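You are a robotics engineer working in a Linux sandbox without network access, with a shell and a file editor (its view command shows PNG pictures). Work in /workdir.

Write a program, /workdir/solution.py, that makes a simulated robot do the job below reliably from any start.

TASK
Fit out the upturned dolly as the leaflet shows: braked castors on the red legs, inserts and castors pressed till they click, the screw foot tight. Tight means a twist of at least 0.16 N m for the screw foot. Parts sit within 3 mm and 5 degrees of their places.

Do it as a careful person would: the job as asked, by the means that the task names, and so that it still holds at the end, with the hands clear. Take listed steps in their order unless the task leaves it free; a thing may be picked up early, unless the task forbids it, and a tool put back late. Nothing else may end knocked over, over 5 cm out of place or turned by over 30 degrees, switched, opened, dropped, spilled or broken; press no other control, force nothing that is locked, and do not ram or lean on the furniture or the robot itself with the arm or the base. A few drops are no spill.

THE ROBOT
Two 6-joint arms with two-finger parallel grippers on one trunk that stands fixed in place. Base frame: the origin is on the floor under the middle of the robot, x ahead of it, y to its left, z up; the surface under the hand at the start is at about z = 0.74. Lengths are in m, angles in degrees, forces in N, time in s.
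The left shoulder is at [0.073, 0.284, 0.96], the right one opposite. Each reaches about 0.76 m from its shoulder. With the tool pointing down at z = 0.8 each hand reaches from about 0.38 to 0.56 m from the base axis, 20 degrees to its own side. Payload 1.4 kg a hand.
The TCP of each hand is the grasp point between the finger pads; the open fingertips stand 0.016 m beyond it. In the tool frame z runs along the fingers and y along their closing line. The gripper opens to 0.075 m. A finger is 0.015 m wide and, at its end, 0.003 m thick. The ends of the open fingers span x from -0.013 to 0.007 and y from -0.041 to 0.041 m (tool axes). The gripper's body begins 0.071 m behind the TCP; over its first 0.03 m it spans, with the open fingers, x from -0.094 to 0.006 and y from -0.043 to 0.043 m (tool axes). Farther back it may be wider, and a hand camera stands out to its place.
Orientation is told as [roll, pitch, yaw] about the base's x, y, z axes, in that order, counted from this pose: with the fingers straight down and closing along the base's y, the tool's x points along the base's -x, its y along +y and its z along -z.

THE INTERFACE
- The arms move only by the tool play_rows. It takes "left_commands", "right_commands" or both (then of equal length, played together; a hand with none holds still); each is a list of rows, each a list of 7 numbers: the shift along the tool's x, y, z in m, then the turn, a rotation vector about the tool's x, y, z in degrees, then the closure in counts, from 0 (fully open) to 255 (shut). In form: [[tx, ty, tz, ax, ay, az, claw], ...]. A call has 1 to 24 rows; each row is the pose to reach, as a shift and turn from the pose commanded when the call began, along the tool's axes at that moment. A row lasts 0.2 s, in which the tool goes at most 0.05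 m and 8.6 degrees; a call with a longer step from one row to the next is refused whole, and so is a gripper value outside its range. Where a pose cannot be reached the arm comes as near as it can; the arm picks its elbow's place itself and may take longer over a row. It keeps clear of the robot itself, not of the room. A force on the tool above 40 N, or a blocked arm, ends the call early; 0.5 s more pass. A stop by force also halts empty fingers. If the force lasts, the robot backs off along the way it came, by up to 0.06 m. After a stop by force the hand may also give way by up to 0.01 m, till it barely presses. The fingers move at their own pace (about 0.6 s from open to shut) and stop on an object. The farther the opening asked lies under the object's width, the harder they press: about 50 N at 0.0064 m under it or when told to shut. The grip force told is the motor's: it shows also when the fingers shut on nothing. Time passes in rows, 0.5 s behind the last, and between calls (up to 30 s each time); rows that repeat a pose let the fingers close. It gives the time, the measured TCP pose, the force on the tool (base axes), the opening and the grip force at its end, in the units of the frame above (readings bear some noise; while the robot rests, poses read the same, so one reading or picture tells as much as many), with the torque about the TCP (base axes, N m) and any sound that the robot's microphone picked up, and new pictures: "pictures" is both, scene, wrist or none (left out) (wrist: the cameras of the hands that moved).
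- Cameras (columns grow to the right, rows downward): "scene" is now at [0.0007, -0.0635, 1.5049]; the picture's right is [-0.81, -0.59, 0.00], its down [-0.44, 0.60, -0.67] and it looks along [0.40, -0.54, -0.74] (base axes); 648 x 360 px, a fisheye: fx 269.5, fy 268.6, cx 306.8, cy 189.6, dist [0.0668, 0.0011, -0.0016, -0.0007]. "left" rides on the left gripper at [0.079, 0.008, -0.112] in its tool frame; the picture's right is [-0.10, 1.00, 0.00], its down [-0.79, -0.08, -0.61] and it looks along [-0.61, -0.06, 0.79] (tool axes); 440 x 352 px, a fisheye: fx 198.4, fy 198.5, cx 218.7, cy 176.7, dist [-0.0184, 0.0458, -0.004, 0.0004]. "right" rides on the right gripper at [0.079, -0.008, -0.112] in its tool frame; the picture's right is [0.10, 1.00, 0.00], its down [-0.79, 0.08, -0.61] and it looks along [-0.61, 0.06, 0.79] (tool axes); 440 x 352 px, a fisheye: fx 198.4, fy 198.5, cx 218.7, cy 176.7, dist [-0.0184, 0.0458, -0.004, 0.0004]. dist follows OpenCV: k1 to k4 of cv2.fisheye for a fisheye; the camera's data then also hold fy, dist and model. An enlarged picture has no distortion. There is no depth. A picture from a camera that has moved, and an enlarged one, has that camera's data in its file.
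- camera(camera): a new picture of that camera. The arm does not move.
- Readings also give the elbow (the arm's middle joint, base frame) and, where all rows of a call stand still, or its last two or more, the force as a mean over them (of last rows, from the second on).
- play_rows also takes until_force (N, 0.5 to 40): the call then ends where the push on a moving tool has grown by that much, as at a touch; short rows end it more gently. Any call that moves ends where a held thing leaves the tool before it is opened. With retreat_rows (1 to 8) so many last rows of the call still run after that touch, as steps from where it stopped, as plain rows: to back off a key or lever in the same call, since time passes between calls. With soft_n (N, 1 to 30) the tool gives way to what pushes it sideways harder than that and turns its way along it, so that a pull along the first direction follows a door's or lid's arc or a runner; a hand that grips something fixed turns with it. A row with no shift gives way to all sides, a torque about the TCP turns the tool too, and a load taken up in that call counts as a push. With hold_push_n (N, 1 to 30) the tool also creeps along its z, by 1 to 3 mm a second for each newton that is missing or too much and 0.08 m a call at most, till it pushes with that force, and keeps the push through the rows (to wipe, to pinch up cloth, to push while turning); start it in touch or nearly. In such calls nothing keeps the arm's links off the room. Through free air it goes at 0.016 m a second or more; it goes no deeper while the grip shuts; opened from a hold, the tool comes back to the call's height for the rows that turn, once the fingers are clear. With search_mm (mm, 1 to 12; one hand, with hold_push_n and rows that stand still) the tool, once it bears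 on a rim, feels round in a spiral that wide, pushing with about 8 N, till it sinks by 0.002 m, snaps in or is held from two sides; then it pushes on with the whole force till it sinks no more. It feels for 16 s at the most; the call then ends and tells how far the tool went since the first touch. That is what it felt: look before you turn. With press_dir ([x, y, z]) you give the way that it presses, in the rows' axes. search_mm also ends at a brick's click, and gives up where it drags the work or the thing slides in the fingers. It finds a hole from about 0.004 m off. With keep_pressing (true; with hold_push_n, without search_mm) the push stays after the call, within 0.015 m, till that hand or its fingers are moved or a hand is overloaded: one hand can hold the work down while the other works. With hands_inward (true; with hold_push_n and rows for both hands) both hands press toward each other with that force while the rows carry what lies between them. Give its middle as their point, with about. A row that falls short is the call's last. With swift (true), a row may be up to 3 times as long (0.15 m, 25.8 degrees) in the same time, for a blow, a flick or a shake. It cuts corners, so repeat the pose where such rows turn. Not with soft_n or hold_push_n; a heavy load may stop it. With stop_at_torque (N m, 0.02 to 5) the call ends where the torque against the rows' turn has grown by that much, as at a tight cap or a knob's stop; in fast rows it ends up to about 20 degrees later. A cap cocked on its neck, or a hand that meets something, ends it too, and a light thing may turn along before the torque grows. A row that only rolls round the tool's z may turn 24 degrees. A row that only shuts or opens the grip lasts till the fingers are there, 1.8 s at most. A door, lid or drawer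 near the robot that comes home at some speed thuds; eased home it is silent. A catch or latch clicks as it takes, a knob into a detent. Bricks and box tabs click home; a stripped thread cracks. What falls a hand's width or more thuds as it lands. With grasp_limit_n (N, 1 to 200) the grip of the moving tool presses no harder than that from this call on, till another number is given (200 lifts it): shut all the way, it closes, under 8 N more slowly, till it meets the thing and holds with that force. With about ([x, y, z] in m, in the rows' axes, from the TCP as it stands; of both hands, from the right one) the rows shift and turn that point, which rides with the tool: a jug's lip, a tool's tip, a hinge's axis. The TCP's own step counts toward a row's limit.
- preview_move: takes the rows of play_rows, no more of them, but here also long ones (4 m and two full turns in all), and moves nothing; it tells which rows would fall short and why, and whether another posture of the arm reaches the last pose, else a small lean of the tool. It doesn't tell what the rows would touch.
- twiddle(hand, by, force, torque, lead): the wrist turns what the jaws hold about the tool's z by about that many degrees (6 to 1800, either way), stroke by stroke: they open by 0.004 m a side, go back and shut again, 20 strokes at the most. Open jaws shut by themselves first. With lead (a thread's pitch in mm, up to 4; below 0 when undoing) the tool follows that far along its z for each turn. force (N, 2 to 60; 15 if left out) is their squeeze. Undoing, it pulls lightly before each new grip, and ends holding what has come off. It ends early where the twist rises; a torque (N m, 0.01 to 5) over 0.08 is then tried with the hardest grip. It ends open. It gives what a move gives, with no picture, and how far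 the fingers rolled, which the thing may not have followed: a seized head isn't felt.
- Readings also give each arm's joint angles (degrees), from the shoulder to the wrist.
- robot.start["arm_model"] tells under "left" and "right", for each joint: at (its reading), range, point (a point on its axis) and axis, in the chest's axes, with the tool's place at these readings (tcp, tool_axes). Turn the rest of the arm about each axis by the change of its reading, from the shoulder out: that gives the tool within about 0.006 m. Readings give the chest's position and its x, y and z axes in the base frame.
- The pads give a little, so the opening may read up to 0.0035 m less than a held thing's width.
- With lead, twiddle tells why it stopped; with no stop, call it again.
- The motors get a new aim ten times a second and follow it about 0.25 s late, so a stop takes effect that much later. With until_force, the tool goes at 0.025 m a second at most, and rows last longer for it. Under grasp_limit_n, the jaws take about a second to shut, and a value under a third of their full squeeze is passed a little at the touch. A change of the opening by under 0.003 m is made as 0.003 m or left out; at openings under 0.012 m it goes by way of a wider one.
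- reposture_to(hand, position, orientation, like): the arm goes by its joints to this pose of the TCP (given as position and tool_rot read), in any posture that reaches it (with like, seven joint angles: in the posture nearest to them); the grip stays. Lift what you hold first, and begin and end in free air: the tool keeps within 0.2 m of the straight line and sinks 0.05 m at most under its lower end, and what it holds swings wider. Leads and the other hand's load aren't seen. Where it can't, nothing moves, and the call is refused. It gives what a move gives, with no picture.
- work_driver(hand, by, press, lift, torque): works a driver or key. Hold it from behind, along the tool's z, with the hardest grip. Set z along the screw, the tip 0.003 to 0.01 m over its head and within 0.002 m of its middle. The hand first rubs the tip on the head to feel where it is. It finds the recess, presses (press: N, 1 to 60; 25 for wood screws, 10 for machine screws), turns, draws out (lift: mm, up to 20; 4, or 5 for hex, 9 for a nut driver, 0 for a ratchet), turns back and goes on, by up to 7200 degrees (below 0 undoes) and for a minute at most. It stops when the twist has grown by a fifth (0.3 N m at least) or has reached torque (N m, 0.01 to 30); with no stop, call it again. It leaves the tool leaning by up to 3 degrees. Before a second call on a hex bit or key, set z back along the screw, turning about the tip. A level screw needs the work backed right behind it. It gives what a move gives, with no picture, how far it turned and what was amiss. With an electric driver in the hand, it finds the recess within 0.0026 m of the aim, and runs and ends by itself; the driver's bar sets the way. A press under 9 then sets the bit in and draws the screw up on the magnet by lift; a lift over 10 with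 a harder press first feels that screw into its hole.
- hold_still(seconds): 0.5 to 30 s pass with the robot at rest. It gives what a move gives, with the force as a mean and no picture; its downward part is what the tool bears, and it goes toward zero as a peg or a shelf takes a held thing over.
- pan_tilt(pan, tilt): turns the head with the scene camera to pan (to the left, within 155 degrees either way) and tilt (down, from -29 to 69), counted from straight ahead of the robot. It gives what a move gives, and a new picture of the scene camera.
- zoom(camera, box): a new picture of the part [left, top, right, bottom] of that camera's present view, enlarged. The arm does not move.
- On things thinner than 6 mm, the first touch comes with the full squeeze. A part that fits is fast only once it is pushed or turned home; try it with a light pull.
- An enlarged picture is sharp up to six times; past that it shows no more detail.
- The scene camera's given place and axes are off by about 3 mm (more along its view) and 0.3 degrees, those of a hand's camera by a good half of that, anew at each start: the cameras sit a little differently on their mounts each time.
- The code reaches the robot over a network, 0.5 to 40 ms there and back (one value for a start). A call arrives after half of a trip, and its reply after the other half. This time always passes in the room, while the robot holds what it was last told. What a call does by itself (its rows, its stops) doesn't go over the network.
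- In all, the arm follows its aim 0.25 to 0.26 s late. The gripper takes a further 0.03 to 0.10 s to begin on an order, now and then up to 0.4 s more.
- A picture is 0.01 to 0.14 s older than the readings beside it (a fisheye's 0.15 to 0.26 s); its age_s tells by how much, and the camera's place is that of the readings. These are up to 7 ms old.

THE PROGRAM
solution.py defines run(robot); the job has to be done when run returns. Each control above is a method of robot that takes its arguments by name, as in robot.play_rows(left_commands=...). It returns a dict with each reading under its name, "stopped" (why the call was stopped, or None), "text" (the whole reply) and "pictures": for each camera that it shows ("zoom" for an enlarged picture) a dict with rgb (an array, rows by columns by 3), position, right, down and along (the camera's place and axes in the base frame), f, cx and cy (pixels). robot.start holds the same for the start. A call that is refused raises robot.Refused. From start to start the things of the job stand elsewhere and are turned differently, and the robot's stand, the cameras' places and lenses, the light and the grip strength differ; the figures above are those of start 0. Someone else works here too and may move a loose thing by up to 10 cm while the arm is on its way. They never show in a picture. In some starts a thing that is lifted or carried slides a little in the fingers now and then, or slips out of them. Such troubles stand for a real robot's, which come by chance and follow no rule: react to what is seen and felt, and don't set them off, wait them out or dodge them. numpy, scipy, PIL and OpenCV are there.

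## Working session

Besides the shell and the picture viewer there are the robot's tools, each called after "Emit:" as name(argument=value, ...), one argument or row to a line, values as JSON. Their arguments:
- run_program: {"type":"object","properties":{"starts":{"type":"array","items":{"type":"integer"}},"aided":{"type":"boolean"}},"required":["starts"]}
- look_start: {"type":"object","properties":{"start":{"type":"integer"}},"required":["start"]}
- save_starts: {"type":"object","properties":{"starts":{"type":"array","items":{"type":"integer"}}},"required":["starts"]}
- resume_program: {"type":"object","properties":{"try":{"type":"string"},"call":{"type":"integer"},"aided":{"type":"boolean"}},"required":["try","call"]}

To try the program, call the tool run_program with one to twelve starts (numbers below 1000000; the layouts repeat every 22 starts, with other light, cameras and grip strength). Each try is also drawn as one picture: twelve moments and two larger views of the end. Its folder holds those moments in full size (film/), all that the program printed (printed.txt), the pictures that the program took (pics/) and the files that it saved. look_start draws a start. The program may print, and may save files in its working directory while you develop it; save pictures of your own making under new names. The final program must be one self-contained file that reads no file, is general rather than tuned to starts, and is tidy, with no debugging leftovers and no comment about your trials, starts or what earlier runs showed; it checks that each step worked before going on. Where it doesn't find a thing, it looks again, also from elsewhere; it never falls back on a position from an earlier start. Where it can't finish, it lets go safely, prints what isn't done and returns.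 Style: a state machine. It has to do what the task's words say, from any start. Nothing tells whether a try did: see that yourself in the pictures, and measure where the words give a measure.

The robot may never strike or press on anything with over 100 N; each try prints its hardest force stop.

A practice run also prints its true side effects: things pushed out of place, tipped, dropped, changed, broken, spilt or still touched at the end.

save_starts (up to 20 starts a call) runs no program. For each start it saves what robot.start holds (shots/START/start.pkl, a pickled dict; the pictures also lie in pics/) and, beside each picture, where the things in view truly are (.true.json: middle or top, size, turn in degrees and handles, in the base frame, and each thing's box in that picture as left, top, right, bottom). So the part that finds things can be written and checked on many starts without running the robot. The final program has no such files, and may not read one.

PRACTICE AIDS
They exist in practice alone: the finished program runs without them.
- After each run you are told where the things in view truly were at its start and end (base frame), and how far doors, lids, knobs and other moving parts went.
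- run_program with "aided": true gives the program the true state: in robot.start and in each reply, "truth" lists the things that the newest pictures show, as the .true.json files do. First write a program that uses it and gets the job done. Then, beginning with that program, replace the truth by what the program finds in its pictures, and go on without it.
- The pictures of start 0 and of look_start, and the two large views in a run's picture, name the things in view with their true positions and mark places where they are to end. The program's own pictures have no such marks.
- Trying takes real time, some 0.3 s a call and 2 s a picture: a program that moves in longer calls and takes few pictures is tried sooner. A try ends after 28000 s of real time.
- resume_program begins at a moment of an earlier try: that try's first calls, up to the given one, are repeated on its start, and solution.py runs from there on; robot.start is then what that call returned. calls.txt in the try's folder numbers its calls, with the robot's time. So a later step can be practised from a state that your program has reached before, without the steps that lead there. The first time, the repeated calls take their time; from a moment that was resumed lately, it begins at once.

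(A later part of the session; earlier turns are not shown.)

```bash
cd /workdir; cat src/a_geometry.py src/c_arm.py; cat dev/log.py dev/x_slip.py dev/dl.py
```

```text
import copy
import enum
import functools
import itertools

import cv2
import numpy as np
from scipy.ndimage import maximum_filter, maximum_filter1d
from scipy.spatial import ConvexHull
from scipy.spatial.transform import Rotation

MM = 0.001
DEG = np.pi / 180
X, Y, Z = np.eye(3)
TABLE = 0.74


# ---------------------------------------------------------------- rigid poses (4 x 4 matrices)

def pose(position=(0, 0, 0), axes=None):
    T = np.eye(4)
    T[:3, 3] = position
    if axes is not None:
        T[:3, :3] = axes
    return T


def shift(x=0.0, y=0.0, z=0.0):
    return pose((x, y, z))


def turn(axis, degrees):
    return pose(axes=cv2.Rodrigues(np.asarray(axis, float) * degrees * DEG)[0])


def inverse(T):
    return pose(-T[:3, :3].T @ T[:3, 3], T[:3, :3].T)


def carry(T, points):
    return np.asarray(points) @ T[:3, :3].T + T[:3, 3]


def to_pose(step):
    """The pose of a six-vector: a shift, then a rotation vector in radians."""
    return pose(step[:3], cv2.Rodrigues(np.array(step[3:], float))[0])


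def to_step(T):
    return np.r_[T[:3, 3], Rotation.from_matrix(T[:3, :3]).as_rotvec()]


def adjoint(T):
    """Turns a small step in T's frame into the same motion as a step in the outer frame."""
    axes = T[:3, :3]
    return np.block([[axes, np.cross(T[:3, 3], axes.T).T], [np.zeros((3, 3)), axes]])


def apart(A, B):
    """Distance (m) and angle (degrees) between two poses."""
    step = to_step(inverse(A) @ B)
    return np.linalg.norm(step[:3]), np.linalg.norm(step[3:]) / DEG


def heading(T):
    return np.arctan2(T[1, 0], T[0, 0]) / DEG


def wrap(angle, period=360.0):
    return (angle + period / 2) % period - period / 2


def unit(v):
    return v / np.maximum(np.linalg.norm(v, axis=-1, keepdims=True), 1e-12)


def dot(a, b):
    return np.einsum("...i,...i->...", a, b)


def squared(axes):
    u, _, v = np.linalg.svd(axes)
    return u @ v


def belief(mm, degrees):
    """Information matrix of a pose that is known to so many millimetres and degrees, axis by axis."""
    return np.diag(np.r_[np.broadcast_to(mm, 3) * MM, np.broadcast_to(degrees, 3) * DEG] ** -2.0)


# ---------------------------------------------------------------- the arm

LINKS = np.array([(0, 0, 0), (0.02, 0, 0), (0, 0, 0.264), (-0.06, 0, 0.245), (0, 0, 0.074), (0, 0, 0)])
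TOOL = np.array([0.044, 0, 0.1663])
JOINT_AXES = (2, 1, 1, 1, 0, 2)
JOINT_LOW = np.array([-148.0, -88, 2, -88, -88, -118])
JOINT_HIGH = np.array([148.0, 118, 175, 82, 88, 118])
WRIST_LEAD = 39    # degrees by which the wrist can bend farther than the elbow
STRAIGHT = np.arctan2(-LINKS[3, 0], LINKS[3, 2]) / DEG           # the elbow's reading with the arm outstretched
MASSES = ((1, 1.4, (0, 0, 0.132)), (2, 1.0, (-0.03, 0, 0.122)), (3, 0.8, (0, 0, 0)), (5, 0.8, (0, 0, 0.066)))
SERVO_GIVE = 1 / (np.array([80.0, 80, 80, 10, 10, 10]) * DEG)    # degrees per N m
FRICTION = np.array([0.2, 0.5, 0.5, 0.38, 0.25, 0.3])            # degrees that a joint trails its aim
TREMOR = FRICTION * (1, 1, -1, 1, 1, 1)
FLIPPED = np.diag([-1.0, 1, -1])
OPENING = 0.075


def link_poses(q):
    """Poses of the six links and the tool in the arm's own frame, for one set of joint angles or many."""
    q = np.asarray(q, float) * DEG
    T, poses = np.eye(4), []
    for k, axis in enumerate(JOINT_AXES):
        joint = np.broadcast_to(pose(LINKS[k]), q.shape[:-1] + (4, 4)).copy()
        a, b = (axis + 1) % 3, (axis + 2) % 3
        joint[..., a, a] = joint[..., b, b] = np.cos(q[..., k])
        joint[..., b, a] = np.sin(q[..., k])
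        joint[..., a, b] = -joint[..., b, a]
        T = T @ joint
        poses.append(T)
    return poses + [T @ pose(TOOL)]


def joint_angles(T):
    """Joint angles for tool poses in the arm's own frame; NaN where the arm is too short."""
    axes = T[..., :3, :3]
    wrist = T[..., :3, 3] - axes @ TOOL
    out = unit(wrist * (1, 1, 0))
    pitch = np.arctan2(dot(axes[..., 2], out), axes[..., 2, 2]) % (2 * np.pi)
    reach = dot(wrist, out) - LINKS[1, 0] - LINKS[4, 2] * np.sin(pitch)
    rise = wrist[..., 2] - LINKS[4, 2] * np.cos(pitch)
    upper, fore = np.linalg.norm(LINKS[2:4], axis=1)
    cosine = (reach ** 2 + rise ** 2 - upper ** 2 - fore ** 2) / (2 * upper * fore)
    bend = np.arccos(np.where(np.abs(cosine) <= 1, cosine, np.nan))
    shoulder = np.arctan2(reach, rise) - np.arctan2(fore * np.sin(bend), upper + fore * np.cos(bend))
    elbow = bend + STRAIGHT * DEG
    ahead = out * np.cos(pitch)[..., None] - Z * np.sin(pitch)[..., None]
    return np.stack([np.arctan2(out[..., 1], out[..., 0]), shoulder, elbow, pitch - shoulder - elbow,
                     -np.arcsin(np.clip(dot(axes[..., 2], np.cross(Z, out)), -1, 1)),
                     -np.arctan2(dot(axes[..., 1], ahead), dot(axes[..., 0], ahead))], -1) / DEG


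def joint_room(q):
    """Degrees left to the nearest joint limit, negative beyond; 2.5 mm of spare reach count as a degree."""
    spare = 129 * (1 - np.cos((q[..., 2] - STRAIGHT) * DEG))
    room = np.min([np.minimum(q - JOINT_LOW, JOINT_HIGH - q).min(-1), (spare - 4) / 2.5,
                   (WRIST_LEAD + q[..., 2] - q[..., 3]) / 2], axis=0)
    return np.nan_to_num(room, nan=-90.0)


def joint_torques(poses, point, force, last=5):
    """Torques that a force at a point on link number last puts on the joints."""
    return np.stack([dot(poses[k][..., :3, axis], np.cross(point - poses[k][..., :3, 3], force)) * (k <= last)
                     for k, axis in enumerate(JOINT_AXES)], -1)


def weight_torques(q):
    poses = link_poses(q)
    return sum(joint_torques(poses, (poses[k] @ (*centre, 1))[..., :3], -9.81 * mass * Z, k)
               for k, mass, centre in MASSES)


def shaken(q):
    """Aims that swing round q less and less, which leaves no joint stuck to one side by its friction."""
    return [q + swing * TREMOR for swing in (1.4, -1.2, 1.0, -0.8, 0.6, 0.0)]


class Arm:
    """One arm as its motors know it: readings, and the aim that the rows are counted from."""

    def __init__(self, robot, side):
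        self.robot, self.side, self.claw, self.clicked = robot, side, 0.0, False
        self.chest = pose(robot.start["chest position"], squared(np.array(robot.start["chest axes"]).T))
        self.base = self.chest @ shift(0.06, 0.3 if side == "left" else -0.3)
        self.note(robot.start)
        self.aim = self.q
        self.mount = inverse(self.reading) @ camera_pose(robot.start["pictures"][side])

    def note(self, reply):
        self.reply = reply
        axes = Rotation.from_euler("xyz", reply[self.side + "_tool_rot"], degrees=True).as_matrix() @ FLIPPED
        self.reading = pose(reply[self.side + "_position"], axes)
        self.q = joint_angles(inverse(self.base) @ self.reading)
        self.width = reply[self.side + "_width"]
        self.twist = reply[self.side + "_ft_torque"][2]
        lines = reply.get("text", "").splitlines()
        self.clicked |= any(line.startswith("heard") and ("snap" in line or "click" in line) for line in lines)
        self.hindrance = reply.get("stopped") or next((line for line in lines if "out of reach" in line), None)
        return reply

    def anchor(self):
        """Aims the arm at where it stands, after a call that has shifted its aim by an unknown amount."""
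        self.aim = self.q
        position, orientation, like = (list(self.reply[f"{self.side}_{name}"])
                                       for name in ("position", "tool_rot", "joint angles"))
        self.note(self.robot.reposture_to(hand=self.side, position=position, orientation=orientation, like=like))

    def play(self, aims, **options):
        """Plays one row for each set of joint angles, with more rows between those that lie too far apart."""
        path = [self.aim]
        for q in aims:
            distance, angle = apart(*link_poses([path[-1], q])[-1])
            path += list(np.linspace(path[-1], q, int(max(distance / 0.046, angle / 8.2)) + 2)[1:])
        for k in range(1, len(path), 21):
            part = path[k:k + 21]
            steps = [to_step(T) for T in inverse(link_poses(self.aim)[-1]) @ link_poses(part)[-1]]
            rows = [[*map(float, s[:3]), *map(float, s[3:] / DEG), self.claw] for s in steps]
            if k + 21 < len(path):
                reply = self.robot.play_rows(**{self.side + "_commands": rows}, **{**options, "pictures": "none"})
            else:
                reply = self.robot.play_rows(**{self.side + "_commands": rows}, **options)
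            self.aim = part[-1]
            self.note(reply)
            if self.hindrance:
                break


class Calibration:
    """Where the hand and its camera truly are, and the dolly: a Kalman filter fed with views of the dolly.

    The state holds the joints' zero errors and their sag under load, the errors of the arm's base and of the
    camera's mount, and the dolly's place and heading."""

    SPREAD = np.r_[0.7, 0.6, 0.6, 2.5, 2.0, 2.5, 0.02, 0.05, 0.1, 0.4, 0.4, 0.4,
                   np.array([12, 8, 5]) * MM, np.array([0.2, 0.3, 0.05]) * DEG,
                   np.full(3, 0.6 * MM), np.full(3, 0.2 * DEG), 5 * MM, 5 * MM, 0.4]

    def __init__(self, arm):
        self.arm = arm
        self.state = np.r_[np.zeros(6), 0.05, 0.04, 0.1, 0.8, 1.2, 0.8, np.zeros(15)]
        self.doubt = np.diag(self.SPREAD ** 2)

    def put_dolly(self, T, mm, degrees):
        """Allows for the dolly having been moved to about that pose."""
        self.state[-3:] = T[0, 3], T[1, 3], heading(T)
        self.doubt[-3:, -3:] += np.diag([mm * MM, mm * MM, degrees]) ** 2

    def base(self, state=None):
        return self.arm.base @ to_pose((self.state if state is None else state)[12:18])

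    def links(self, q, state=None):
        state = self.state if state is None else state
        return [self.base(state) @ T for T in link_poses(q + state[:6] + state[6:12] * weight_torques(q))]

    def tool(self, q=None, state=None):
        return self.links(self.arm.q if q is None else q, state)[-1]

    def mount(self, state=None):
        return self.arm.mount @ to_pose((self.state if state is None else state)[18:24])

    def camera(self, q=None, state=None):
        return self.tool(q, state) @ self.mount(state)

    def dolly(self, state=None):
        x, y, angle = (self.state if state is None else state)[-3:]
        return shift(x, y, TABLE) @ turn(Z, angle)

    def joints(self, T):
        """The readings at which the tool truly has these poses."""
        true = q = joint_angles(inverse(self.base()) @ T)
        for _ in range(2):
            q = true - self.state[:6] - self.state[6:12] * weight_torques(q)
        return q

    def _slopes(self, q, state):
        """How a view's pose of the dolly changes with the state, and the scatter that the state leaves open."""
        nudges = np.diag(self.SPREAD * 1e-3)
        back = inverse(self.dolly(state)) @ self.camera(q, state)
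        slopes = np.column_stack([to_step(back @ inverse(self.camera(q, state + n)) @ self.dolly(state + n))
                                  for n in nudges]) / nudges.diagonal()
        lever = adjoint(back @ inverse(self.mount()))
        return slopes, lever @ np.linalg.inv(belief(0.4, 0.12)) @ lever.T

    def dolly_belief(self, q):
        slopes, scatter = self._slopes(q, self.state)
        return np.linalg.inv(slopes @ self.doubt @ slopes.T + scatter)

    def surprise(self, q, seen, information):
        """How far a view's pose of the dolly lies off the expected one, in squared standard deviations."""
        miss = to_step(inverse(self.dolly()) @ self.camera(q) @ seen)
        spread = np.linalg.inv(self.dolly_belief(q)) + np.linalg.inv(information / 4 + belief(50, 20))
        return miss @ np.linalg.solve(spread, miss)

    def learn(self, q, seen, information):
        """Takes in the dolly's pose as the camera saw it at the readings q."""
        state = self.state
        for _ in range(3):
            slopes, scatter = self._slopes(q, state)
            scatter = scatter + np.linalg.inv(information / 4 + belief(50, 20))
            gain = self.doubt @ slopes.T @ np.linalg.inv(slopes @ self.doubt @ slopes.T + scatter)
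            miss = to_step(inverse(self.dolly(state)) @ self.camera(q, state) @ seen)
            state = self.state + gain @ (miss + slopes @ (state - self.state))
        self.state, self.doubt = state, self.doubt - gain @ slopes @ self.doubt


# ---- development log
import os, pickle, time, traceback
from PIL import Image
np.set_printoptions(precision=2, suppress=True, linewidth=170)
U6=np.r_[[1e3]*3,[1/DEG]*3]
LOG=open('log.txt','w',buffering=1)
def log(*a): print(*a,file=LOG)
_KNOWN=('time','position','tool_rot','ft_force','ft_torque','width','finger_force','joint angles','elbow','joints allow','chest','head pan','mean force')
class _Robot:
    def __init__(s,r): s.r=r; s.start=r.start; s.Refused=r.Refused; s.n=0; s.p=0
    def __getattr__(s,name):
        f=getattr(s.r,name)
        def call(**k):
            s.n+=1; r=f(**k); s.p+=name=='zoom'; extra=[l for l in r.get('text','').split('\n') if l and not any(w in l.split(':')[0] for w in _KNOWN)]
            if extra and name not in('zoom','camera'): log('   !',s.n,name,extra)
            return r
        return call
def _wrap(cls,name,after):
    old=getattr(cls,name)
    def new(s,*a,**k):
        pre=(s.hand.hold, s.model.dolly(), s.hand.tool(), getattr(a[0],'T',None) if a else None, s.model.tool(s.hand.arm.q)) if cls is Eyes else None
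        if cls is Eyes and (name!='find_parts' or s.upset): _snap(s,name,a)
        try: r=old(s,*a,**k)
        except Exception as e:
            after(s,e,a,pre); raise
        after(s,r,a,pre); return r
    setattr(cls,name,new)
_fits=[]
Arm.force=property(lambda s: np.array(s.reply[s.side+'_ft_force']))
SET=open('settle.txt','w',buffering=1)
_shaken=shaken
_play=Hand.play
def _hplay(s,aims,**k):
    r=_play(s,aims,**k)
    if len(aims)>=6 and np.allclose(aims[-2]-aims[-1],.6*TREMOR): _print(s.robot.n,*np.r_[aims[-1]-s.bias,s.bias,s.arm.q-aims[-1],s.arm.force].round(2),file=SET)
    return r
Hand.play=_hplay
_zoom=Hand.zoom
def _hzoom(s,*a):
    v=_zoom(s,*a); v.n=s.robot.p; return v
Hand.zoom=_hzoom
os.makedirs('snap',exist_ok=True)
def _snap(s,name,a):
    if any(isinstance(x,View) and not hasattr(x,'n') for x in a): return
    _module(); j=s.hand.job; j.arm.reply={k:v for k,v in j.arm.reply.items() if k!='pictures'}
    try:
        with open('snap/%d_%s.pkl'%(s.hand.robot.p,name),'wb') as f: _P(f).dump((j,a))
    except Exception as e: log('snap failed',repr(e))
_fs=fit_shape
def fit_shape(*a,**k):
    f=_fs(*a,**k); _fits.append(f); return f
def _best():
    f=max(_fits,key=lambda f:f.share*min(f.found,60),default=None); n=len(_fits); _fits.clear(); return 'none' if f is None else '%d/%.2f x%d'%(f.found,f.share,n)
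def _pic(s): return '#%d'%s.hand.robot.p
_wrap(Eyes,'find_dolly',lambda s,r,a,p: log('   dolly',_pic(s),_best(),r if isinstance(r,Exception) else (to_step(inverse(p[1])@s.model.dolly())*U6)[[0,1,5]],'' if isinstance(r,Exception) else 'local %s'%(((r@inverse(s.model.dolly())@s.hand.tool())[:3,3]-s.hand.tool()[:3,3])*1e3)))
_wrap(Eyes,'find_load',lambda s,r,a,p: log('   load',_pic(s),_best(),r or '',(s.hand.hold[:3,3]-p[0][:3,3])*1e3,to_step(s.hand.hold@inverse(p[0]))[3:]/DEG,'w %.1f'%(s.hand.arm.width*1e3)))
_wrap(Eyes,'seated',lambda s,r,a,p: log('   seated',_pic(s),a[0].kind.name,_best(),to_step(r)*U6 if isinstance(r,np.ndarray) else r,'fast' if a[0].fast else ''))
_wrap(Eyes,'relocate',lambda s,r,a,p: log('   reloc',_pic(s),a[0].kind.name,a[0].middle()[:2].round(2),_best(),np.r_[(carry(r.T,a[0].kind.middle)-a[0].middle())*1e3,apart(r.T,a[0].T)[1]].round(1) if isinstance(r,Fit) else r) if s.hand.state is not State.SEARCH or not (isinstance(r,Fit) and r.good(a[0].kind.likeness)) else _best())
_wrap(Eyes,'trim',lambda s,r,a,p: log('   trim',_pic(s),_best(),r,(a[0].T[:3,3]-p[3][:3,3])@p[2][:3,:3]*1e3))
_wrap(Eyes,'find_parts',lambda s,r,a,p: (_best(),log('   parts',_pic(s),'missing',[s.missing(k) for k in PARTS])))
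_wrap(Hand,'settle',lambda s,r,a,p: log('   settle',(inverse(a[0])@s.tool())[:3,3]*1e3))
_creep=Hand.creep
def creep(s,poses,point=None,force=0):
    r=_creep(s,poses,point,force)
    if s.state in(State.INSERT,State.PLUG,State.PRESS,State.POKE,State.TIGHTEN) and s.job.move.place is not None:
        m=s.job.move; T=s.tool()@(s.hold if s.part else inverse(m.grip) if s.state is State.POKE else s.hold)
        d=T[:3,3]-m.place[:3,3]; ax=m.place[:3,2]; side=unit(np.cross(Z,ax)) if abs(ax[2])<.5 else X
        if s.state is State.TIGHTEN: log('      twist %.2f'%s.arm.twist)
        else: log('      F %.1f gap %.1f side %.1f up %.1f'%(np.linalg.norm(np.atleast_2d(force)[-1]),d@ax*1e3,d@side*1e3,d@np.cross(ax,side)*1e3),s.arm.force)
    return r
Hand.creep=creep
_step=Job.step
def _logged(s,state):
    s.hand.state=state; m=s.move; t0=time.process_time()
    log('%s t=%.0f call=%d'%(state.name,s.arm.reply['time'],s.robot.n), '%s -> %s cost %.0f lean %.0f'%(m.part.kind.name+str(m.part.middle()[:2].round(2)),(m.seat.where or 'STAND %.0f'%heading(m.seat.T)) if m.seat else 'FISH' if m.place is None else m.place[:2,3].round(2),m.cost,np.arccos(min(1,-(m.part.T@m.grip)[2,2]))/DEG) if state is State.LOOK else 'twist %.2f'%s.arm.twist if state in(State.RELEASE,State.SCREW,State.TIGHTEN) else '')
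    if state is State.CHOOSE: _save(s)
    return _step(s,state)
_KINDS={k.name:k for k in PARTS+(DOLLY,RACK,LEAFLET,TRUNK)}
class _P(pickle.Pickler):
    def persistent_id(s,o): return o.name if isinstance(o,Kind) else 'robot' if isinstance(o,_Robot) else ('S',o.name) if isinstance(o,State) else ('V',o.n,o.camera.tolist()) if isinstance(o,View) else None
class _U(pickle.Unpickler):
    def persistent_load(s,k): return s.robot if k=='robot' else State[k[1]] if isinstance(k,tuple) else _KINDS[k]
    def find_class(s,m,n): return globals()[n] if n in globals() and isinstance(globals()[n],type) and not m.startswith('numpy') else super().find_class(m,n)
def _module():
    import sys,types
    m=sys.modules.get(Job.__module__)
    if m is None or getattr(m,'Job',None) is not Job:
        m=types.ModuleType(Job.__module__); m.__dict__.update(globals()); sys.modules[Job.__module__]=m
def _save(s):
    _module()
    try:
        reply=s.arm.reply; s.arm.reply={k:v for k,v in reply.items() if k!='pictures'}
        lens={k:v for k,v in s.robot.start['pictures']['right'].items()}
        with open('job_%d.pkl'%s.robot.n,'wb') as f: _P(f).dump((s,lens))
    except Exception as e: log('save failed',repr(e))
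def _load(path,robot):
    with open(path,'rb') as f:
        u=_U(f); u.robot=robot; J,lens=u.load()
    robot.start=dict(robot.start,pictures={'right':lens}); return J
Job.step=_logged
_print=print
def print(*a,**k):
    _print(*a,**k)
    if 'file' not in k: _print('>>>',*a,file=LOG)
def run(robot):
    if robot.start['time']>1:
        J=_load(RESUME,_Robot(robot)); state=State.CHOOSE
        while state is not State.END: state=J.step(state)
        return
    J=Job(_Robot(robot))
    J.hand.job=J
    J.run()
RESUME=None

# dev: let each castor (and in some starts the foot) fall once
SURVEYS=3
_grasp=Job.grasp
def grasp(s):
    part=s.move.part; T=part.T
    r=_grasp(s)
    if r is State.CARRY and part.kind.head:
        if not hasattr(s,'rng'): s.rng=np.random.default_rng(int(abs(s.home[1,3])*1e7)); s.fallen=[]; s.foot=s.rng.random()<.3
        rack=s.bench.of(RACK)[0]; local=carry(inverse(rack.T),T[:3,3]); slot=round(local[1]/.062)
        if abs(local[0])<.01 and slot not in s.fallen and T[2,2]>.99 and (part.kind is not FOOT or s.foot):
            s.fallen.append(slot); hand=s.hand
            hand.glide(hand.reachable(hand.tool(),pose(np.r_[s.rng.normal(0,.006,2),s.rng.uniform(0,.012)])@hand.tool()))
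            hand.fingers(hand.arm.width+.008)
            raise Trouble('DROPPED '+part.kind.name)
    return r
Job.grasp=grasp
_add=Eyes.add
def add(s,parts,sure):
    for p in parts:
        if p.kind.head and p.propped: log('   FOUND',p.kind.name,(p.T@p.kind.head[1])[:3,3].round(3).tolist(),'up',p.T[2,:3])
    return _add(s,parts,sure)
Eyes.add=add
import sys,re
for st in sys.argv[2:]:
    L=open('/workdir/runs/%s_start%s/log.txt'%(sys.argv[1],st)).read().split('\n'); on=False; out=[]; n=0
    for l in L:
        if 'DROPPED' in l or 'left the tool' in l and l.startswith('>>>'): on=True; out.append('\n  '+('DROP '+l.split('DROPPED ')[1][:6] if 'DROPPED' in l else 'SLIP')); continue
        if not on: continue
        if l.startswith('   parts'): n+=1; continue
        t=None
        if 'FOUND' in l: t='F'+re.sub(r'[a-z ]+castor|screw foot|FOUND','',l).replace('  ',' ').replace('0.','.').strip()
        elif l.startswith('LOOK'):
            if 'castor' in l or 'foot' in l: t='L>'+l.split('->')[1].replace('corner ','').replace('cost ','c').replace(' lean ','/').strip()
            else: on=False
        elif l.startswith('   reloc') and out[-1].startswith('L>'): t=re.sub(r'.*?#(\d+).*?\] (\S+).*',r'r#\1 \2',l)
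        elif l.startswith('>>>'): t='!'+l[4:34]
        elif l.startswith('   seated') and 'fast' in l: t='SEATED'
        elif l.startswith(('LEAVE','SURVEY')): t=l.split()[0]
        if t:
            if n: out.append('(s%d)'%n); n=0
            out.append(t)
    print('start',st,' '.join(out))
```

```bash
cd /workdir; python dev/dl.py 043 8 9 11 13 14 17 | cut -c1-900
```

```text
start 8 
  DROP screw  F[.411, -.116, .834] up [-.41 .23 .88] (s2) L>middle boss c166/22 r#49 86/0.71 SEATED 
  DROP plain  F[.209, -.207, .751] up [-.  1.  -.09] (s1) L>blue 1 c2/0 r#104 209/0.87 
  DROP plain  F[.487, -.215, .752] up [ .01 -1.  -.08] (s1) L>FISH c202/0 r#107 65/0.43 F[.209, -.208, .751] up [-.01 1.  -.09] (s1) L>FISH c203/0 r#109 64/0.43 F[.209, -.207, .754] up [ .  .99 -.15] (s1) L>FISH c205/0 r#111 67/0.44 F[.21, -.205, .746] up [ .03 .99 -.14] (s1) L>FISH c203/0 r#113 66/0.43 (s1) L>blue 1 c38/1 r#115 36/0.17 (s1) F[.219, -.192, .788] up [ .1  .96 -.26] (s1) L>FISH c208/0 r#118 70/0.47 F[.21, -.207, .751] up [-.01 .99 -.11] (s1) L>FISH c201/0 r#120 66/0.44 F[.21, -.205, .746] up [ .03 .99 -.14] (s1) L>FISH c202/0 r#122 67/0.44 F[.209, -.208, .753] up [ .01 .99 -.11] (s1) L>FISH c207/0 r#124 67/0.44 F[.209, -.207, .753] up [ .01 .99 -.12] (s1) L>FISH c205/0 r#126 67/0.44 F[.209, -.207, .753] up [-.  .99 -.13] (s1) !Not done: plain castor at the 
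start 9 
  DROP plain  F[.462, -.237, .75] up [-.03 -1.  -.08] (s1) L>blue 1 c0/0 r#106 219/0.80 
  DROP plain  (s2) F[.185, -.214, .753] up [ .22 .97 -.1 ] (s1) L>FISH c255/0 r#111 265/0.76 LEAVE L>[ 0.38 -0.05] c301/8 r#115 237/0.69 LEAVE L>STAND -90 c248/47 !look: the arm was stopped (rig L>STAND -90 c248/47 !look: the arm was stopped (rig L>STAND -90 c248/47 !look: the arm was stopped (rig L>STAND -90 c248/47 !look: the arm was stopped (rig !Not done: plain castor at the 
start 11 
  DROP screw  (s1) L>middle boss c0/0 r#49 121/0.75 SEATED 
  SLIP (s1) L>blue 1 c0/0 r#110 219/0.90 
  DROP plain  F[.208, -.25, .753] up [ .02 .99 -.11] (s1) L>blue 1 c4/1 r#113 213/0.89 
  DROP plain  (s12) SURVEY (s9) F[.422, -.167, .803] up [-.1 -.33 .94] (s1) L>FISH c180/0 r#138 218/0.82 L>blue 1 c15/15 r#139 212/0.80 SEATED F[.207, -.251, .751] up [-.  1.  -.09] (s1) F[.21, -.248, .748] up [ .08 1.  -.04] (s1) F[.208, -.253, .746] up [-.02 1.  -.01] (s1) F[.208, -.251, .746] up [.  1.  .03] (s1) !Not done: plain castor at the 
start 13 
  DROP plain  (s1) F[.272, -.231, .729] up [-.11 -.04 -.99] (s1) L>blue 1 c3/1 r#112 209/0.86 
  DROP plain  F[.477, -.216, .789] up [ .98 -.07 .2 ] (s1) L>blue 1 c181/34 r#115 58/0.43 F[.486, -.221, .766] up [ .99 .05 -.1 ] (s1) L>FISH c132/0 r#117 142/0.71 L>FISH c128/0 r#118 102/0.57 L>FISH c128/0 r#119 161/0.69 L>FISH c132/0 r#120 98/0.54 L>FISH c128/0 r#121 150/0.68 L>FISH c128/0 r#122 97/0.54 L>FISH c128/0 r#123 170/0.76 L>FISH c132/0 r#124 100/0.55 L>FISH c128/0 r#125 154/0.68 !Not done: plain castor at the 
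start 14 
  DROP plain  F[.196, -.201, .752] up [-.  .99 -.11] (s1) L>blue 1 c0/0 r#105 214/0.87 
  DROP plain  F[.514, -.274, .853] up [ .42 .62 -.66] (s1) L>FISH c215/15 r#108 64/0.19 (s2) F[.423, -.178, .818] up [ .86 -.42 .31] (s1) L>blue 1 c186/35 r#112 102/0.68 LEAVE F[.28, -.03, .752] up [ .02 .99 -.1 ] (s1) L>FISH c196/0 r#118 146/0.78 LEAVE L>[ 0.39 -0.04] c377/21 r#122 207/0.66 LEAVE L>STAND -90 c248/47 r#125 186/0.67 LEAVE L>blue 1 c0/0 r#129 180/0.65 !grasp: the fingers do not get  F[.591, -.293, .795] up [-.  -.76 .65] (s1) L>STAND 60 c120/34 r#132 80/0.53 !search: something holds the ar !search: something holds the ar !search: something holds the ar !Not done: plain castor at the 
start 17 
  DROP screw  (s1) L>middle boss c0/0 r#52 135/0.78 L>middle boss c1/1 r#53 128/0.76 SEATED 
  DROP plain  (s12) SURVEY (s11) SURVEY (s11) L>blue 1 c0/0 r#142 207/0.79 
  DROP plain  F[.438, -.21, .753] up [ .01 -1.  -.09] (s12) L>FISH c244/30 r#156 150/0.82 LEAVE L>FISH c196/0 r#160 207/0.61 LEAVE L>FISH c196/0 r#164 195/0.59 LEAVE L>FISH c196/0 r#167 215/0.63 LEAVE L>FISH c196/0 r#170 182/0.52 F[.278, .015, .752] up [-.  -.99 -.1 ] (s12) L>FISH c196/0 r#183 148/0.80 LEAVE L>FISH c196/0 r#187 223/0.64 LEAVE L>FISH c196/0 r#190 156/0.45 F[.298, .032, .756] up [ .01 -.99 -.13] (s9) F[.549, -.661, .793] up [.12 .75 .65] (s1) L>blue 1 c50/50 r#201 63/0.50 (s12) L>FISH c200/0 r#214 151/0.81 LEAVE !Not done: plain castor at the 
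```

```bash
cd /workdir; grep -n "bumper ring" -A14 runs/043_start1/log.txt | grep -v "^--" | sed -n 1,140p | cut -c1-170
```

```text
225:LOOK t=736 call=336 bumper ring[0.32 0.02] -> blue corner 1 cost 0 lean 0
226:   reloc #65 bumper ring [0.32 0.02] 277/0.97 x4 [-0.8  0.6  1.   0.3]
227-GRASP t=752 call=340 
228-   trim #66 282/0.99 x1 True [-0.17 -0.08 -0.58]
229-   settle [-0.58 -0.33 -0.24]
230-CARRY t=763 call=346 
231-   load #67 215/0.86 x2  [-1.25  0.26  0.75] [ 0.06 -0.21  0.36] w 53.0
232-   dolly #67 142/0.89 x1 [-0.04 -0.01 -0.03] local [ 0.12 -0.07  0.56]
233-INSERT t=773 call=350 
234-   settle [ 0.3  -0.18  0.12]
235-      F 0.0 gap 36.6 side 0.0 up 0.0 [-1.4 -0.3 -0.7]
236-      F 0.0 gap 28.4 side 0.4 up -0.5 [ 0.9 -1.1 -1.2]
237-      F 0.0 gap 21.7 side -0.3 up 0.5 [-2.8 -1.9  1.9]
238-      F 0.0 gap 14.5 side 0.6 up 0.1 [-4.4  0.6  1.1]
239-      F 0.0 gap 7.1 side 0.0 up 0.5 [-1.8 -1.   0.1]
240-      F 0.0 gap -0.0 side 0.0 up 0.3 [-4.7 -1.5  1.3]
246:   seated #68 bumper ring 142/0.93 x1 [ 0.74 -0.41 -0.18  0.64 -0.11 -0.33] 
247-CHOOSE t=791 call=362 
248:LOOK t=791 call=362 bumper ring[0.43 0.02] -> blue corner 2 cost 0 lean 0
249:   reloc #69 bumper ring [0.43 0.02] none None
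250-SEARCH t=809 call=366 
251-   parts #70 missing [0, 0, 0, 0, 0, 0]
252-SEARCH t=814 call=368 
253-CHOOSE t=814 call=368 
254:LOOK t=814 call=368 bumper ring[ 0.24 -0.02] -> blue corner 2 cost 0 lean 0
255:   reloc #71 bumper ring [ 0.24 -0.02] 268/1.00 x4 [ 1.7 -1.5  0.9  0.3]
256-GRASP t=828 call=370 
257-   trim #72 265/1.00 x1 True [ 0.06 -0.21 -0.31]
258-   settle [0.23 0.36 0.76]
259-CARRY t=841 call=377 
260-   load #73 180/0.79 x11  [-1.81  0.28  0.82] [-0.01 -0.74 -0.41] w 53.4
261-   dolly #73 89/1.00 x1 [-0.19  0.11  0.04] local [-0.16  0.22  0.75]
262-INSERT t=851 call=381 
263-   settle [-0.21  0.7   0.44]
264-      F 0.0 gap 37.2 side 0.5 up 0.4 [-5.1 -0.9  0.8]
265-      F 0.0 gap 29.5 side -0.0 up -0.9 [-7.4  0.   0.3]
266-      F 0.0 gap 22.6 side 1.3 up 0.2 [ 5.6 -1.1 -1.1]
267-      F 0.0 gap 14.9 side 0.5 up -1.3 [-7.9  1.7  1.1]
268-      F 0.0 gap 7.4 side 0.2 up 0.3 [ 3.5 -2.  -0.4]
269-      F 0.0 gap -0.2 side -0.1 up 0.1 [-3.5 -0.4  1. ]
275:   seated #74 bumper ring 135/0.91 x1 [-0.72 -0.53  0.72  0.13  0.06 -1.34] 
276-CHOOSE t=876 call=396 
277:LOOK t=876 call=396 bumper ring[0.49 0.09] -> [0.3  0.02] cost 100 lean 30
278:   reloc #75 bumper ring [0.49 0.09] 216/0.92 x4 [-0.5 -0.1  1.   0.6]
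279-GRASP t=901 call=400 
280-   trim #76 205/0.91 x1 True [ 0.06  1.13 -0.3 ]
281-   settle [-0.13  0.43  0.07]
282-CARRY t=914 call=407 
283-   load #77 153/0.83 x2  [ 0.08  0.23 -0.51] [ 0.21  0.04 -0.32] w 52.4
284-LAY t=918 call=409 
285-LEAVE t=922 call=411 
286-CHOOSE t=926 call=414 
287:LOOK t=926 call=414 bumper ring[0.3  0.01] -> red corner 1 cost 0 lean 0
288:   reloc #78 bumper ring [0.3  0.01] 272/0.95 x4 [-0.7  0.3  0.9  0.5]
289-GRASP t=933 call=417 
290-   trim #79 281/0.99 x1 True [-0.09 -0.05 -0.55]
291-   settle [ 0.72  0.2  -0.05]
292-CARRY t=944 call=423 
293-   load #80 209/0.83 x2  [-0.36  0.3   1.28] [-0.32 -0.66  0.17] w 52.7
294-   dolly #80 66/0.87 x1 [-0.12  0.17  0.02] local [ 0.19  0.11 -0.02]
295-INSERT t=959 call=428 
296-   settle [ 0.36 -0.96  0.15]
297-      F 0.0 gap 36.5 side -0.0 up -0.7 [-4.3  5.4 -0.4]
298-      F 0.0 gap 29.1 side 0.5 up 0.2 [-1.7  1.6  0.3]
299-      F 0.0 gap 21.6 side 0.5 up 0.1 [-0.3  1.5  0.2]
300-      F 0.0 gap 15.1 side 0.9 up -0.2 [ 0.8 -3.1 -0.5]
301-      F 0.0 gap 8.3 side 1.0 up -0.0 [ 0.8 -3.7 -0.6]
302-      F 0.0 gap 1.2 side 0.7 up 0.2 [-4.4  4.9  1. ]
308:   seated #81 bumper ring 145/0.95 x1 [-0.24  0.2   0.46 -0.02 -0.69  1.03] 
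309-CHOOSE t=982 call=443 
310:LOOK t=982 call=443 bumper ring[ 0.54 -0.01] -> [ 0.32 -0.01] cost 100 lean 30
311:   reloc #82 bumper ring [ 0.54 -0.01] 215/0.91 x4 [-0.8  2.   0.3  0.6]
312-GRASP t=998 call=446 
313-   trim #83 204/0.90 x1 True [-1.7  -1.94  0.05]
314-   settle [0.56 0.11 0.7 ]
315-CARRY t=1016 call=456 
316-   load #84 168/0.90 x2  [ 0.38  0.27 -0.3 ] [ 0.01 -0.61 -0.19] w 52.4
317-LAY t=1021 call=458 
318-LEAVE t=1024 call=460 
319-CHOOSE t=1030 call=463 
320:LOOK t=1030 call=463 bumper ring[ 0.32 -0.01] -> red corner 2 cost 0 lean 0
321:   reloc #85 bumper ring [ 0.32 -0.01] 262/0.98 x4 [-0.1  0.6  0.5  0.2]
322-GRASP t=1035 call=466 
323-   trim #86 260/0.98 x1 True [-0.24 -0.5  -0.57]
324-   settle [-0.41 -1.11 -0.56]
325-CARRY t=1052 call=475 
326-   load #87 197/0.86 x2  [-0.09  0.32  1.1 ] [ 0.28 -0.06 -0.14] w 53.7
327-   dolly #87 117/0.99 x1 [-0.15  0.19  0.07] local [ 0.4   0.31 -0.55]
328-INSERT t=1065 call=480 
329-   settle [ 0.43  0.65 -0.35]
330-      F 0.0 gap 39.2 side 2.0 up 0.1 [ 0.7 -0.9  1.2]
331-      F 0.0 gap 38.0 side 1.6 up 1.3 [ 2.4 -2.9  2.1]
332-      F 1.7 gap 36.8 side 0.2 up -0.2 [ 4.5 -3.7  3.9]
333-      F 3.5 gap 19.8 side -1.5 up 0.3 [-6.2  3.  -0.6]
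334-      F 1.7 gap 8.0 side -1.4 up -0.3 [-3.   1.7  0.1]
335-      F 0.9 gap -0.5 side -0.3 up 0.3 [-1.6  0.4  1.6]
341:   seated #88 bumper ring 144/0.96 x1 [-0.36 -0.34  0.84  0.05 -0.83 -0.99] 
342-CHOOSE t=1086 call=494 
343-LOOK t=1086 call=494 leg insert[ 0.22 -0.69] -> blue corner 1 cost 0 lean 0
344-   reloc #89 leg insert [ 0.22 -0.69] 179/0.99 x4 [-1.3  0.6 -1.1  1.1]
345-GRASP t=1093 call=497 
346-   trim #90 182/0.99 x1 True [ 0.35  0.21 -0.49]
347-   settle [ 0.26  0.12 -1.21]
348-CARRY t=1108 call=506 
349-   load #91 136/0.99 x2  [ 1.08  0.27 -0.79] [0.45 0.08 0.28] w 23.5
350-   dolly #91 70/0.90 x1 [-0.1  -0.07  0.05] local [-0.22 -0.03 -0.47]
351-INSERT t=1117 call=509 
352-   settle [ 0.28  0.32 -0.53]
353-      F 0.0 gap 19.9 side 0.8 up 0.7 [ 0.3 -0.7 -0.4]
354-      F 0.0 gap 13.0 side 0.2 up -0.3 [-3.7  0.1  0.8]
355-      F 0.0 gap 6.1 side 0.2 up 1.0 [ 0.8 -2.5  1.5]
```

```bash
cd /workdir; cat dev/show.py; ls runs/043_start1 | head -30 | tr '\n' ' '; ls runs/043_start1/film; tail -40 runs/043_start1/log.txt | cut -c1-160
```

```text
import sys,os
from util import *
Zs=zooms(sys.argv[1]); ns=[int(a) for a in sys.argv[2:]]
if os.path.exists('/tmp/a.png'): os.remove('/tmp/a.png')
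ims=[(255*(np.array(Image.open(Zs[n]).convert('RGB'))/255.)**.7).astype(np.uint8) for n in ns]
montage(ims,3 if len(ns)>4 or len(ns)==3 else 2,size=500 if len(ns)>4 or len(ns)==3 else 640,labels=ns)
calls.txt film film.png job_110.pkl job_125.pkl job_156.pkl job_176.pkl job_206.pkl job_222.pkl job_225.pkl job_28.pkl job_336.pkl job_362.pkl job_368.pkl job_396.pkl job_414.pkl job_443.pkl job_463.pkl job_494.pkl job_523.pkl job_55.pkl job_550.pkl job_573.pkl job_588.pkl job_615.pkl job_632.pkl job_647.pkl job_666.pkl job_673.pkl job_69.pkl 00_0s.png
01_76s.png
02_128s.png
03_236s.png
04_373s.png
05_579s.png
06_846s.png
07_1050s.png
08_1292s.png
09_1691s.png
10_2132s.png
11_2584s.png
SEARCH t=2335 call=906 
CHOOSE t=2335 call=906 
LOOK t=2335 call=906 braked castor[ 0.37 -0.3 ] -> FISH cost 124 lean 0
   reloc #165 braked castor [ 0.37 -0.3 ] 109/0.50 x8 [-1.1  0.2 -5.9 18. ]
SEARCH t=2373 call=909 
   parts #166 missing [0, 0, 1, 0, 0, 0]
SEARCH t=2379 call=911 
   FOUND braked castor [0.369, -0.276, 0.761] up [ 0.95 -0.01 -0.32]
   parts #167 missing [0, 0, 0, 0, 0, 0]
SEARCH t=2412 call=913 
CHOOSE t=2412 call=913 
LOOK t=2412 call=913 braked castor[ 0.37 -0.29] -> FISH cost 124 lean 0
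   reloc #168 braked castor [ 0.37 -0.29] 140/0.56 x9 [-1.  -5.7  3.7  9.7]
CHOOSE t=2447 call=915 
LOOK t=2447 call=915 braked castor[ 0.37 -0.3 ] -> FISH cost 124 lean 0
   reloc #169 braked castor [ 0.37 -0.3 ] 173/0.61 x9 [-0.5  6.6  0.6 11.8]
CHOOSE t=2453 call=917 
LOOK t=2453 call=917 braked castor[ 0.37 -0.29] -> FISH cost 124 lean 0
   reloc #170 braked castor [ 0.37 -0.29] 69/0.46 x6 [-0.6 -1.6 -5.9 14.8]
SEARCH t=2458 call=919 
   FOUND braked castor [0.368, -0.276, 0.764] up [ 0.95 -0.01 -0.32]
   parts #171 missing [0, 0, 0, 0, 0, 0]
SEARCH t=2470 call=922 
CHOOSE t=2470 call=922 
LOOK t=2470 call=922 braked castor[ 0.37 -0.29] -> FISH cost 124 lean 0
   reloc #172 braked castor [ 0.37 -0.29] 70/0.46 x7 [-1.1 -0.9 -4.1 17.1]
SEARCH t=2503 call=925 
   FOUND braked castor [0.368, -0.273, 0.76] up [ 0.95  0.   -0.32]
   parts #173 missing [0, 0, 0, 0, 0, 0]
SEARCH t=2509 call=927 
CHOOSE t=2509 call=927 
LOOK t=2509 call=927 braked castor[ 0.37 -0.29] -> FISH cost 124 lean 0
   reloc #174 braked castor [ 0.37 -0.29] 75/0.49 x9 [-1.6 -8.7 -5.9 20.6]
SEARCH t=2541 call=929 
   FOUND braked castor [0.369, -0.276, 0.762] up [ 0.95 -0.01 -0.33]
   parts #175 missing [0, 0, 0, 0, 0, 0]
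SEARCH t=2549 call=931 
CHOOSE t=2549 call=931 
FINISH t=2549 call=931 
>>> Not done: braked castor at the red corner 2
```

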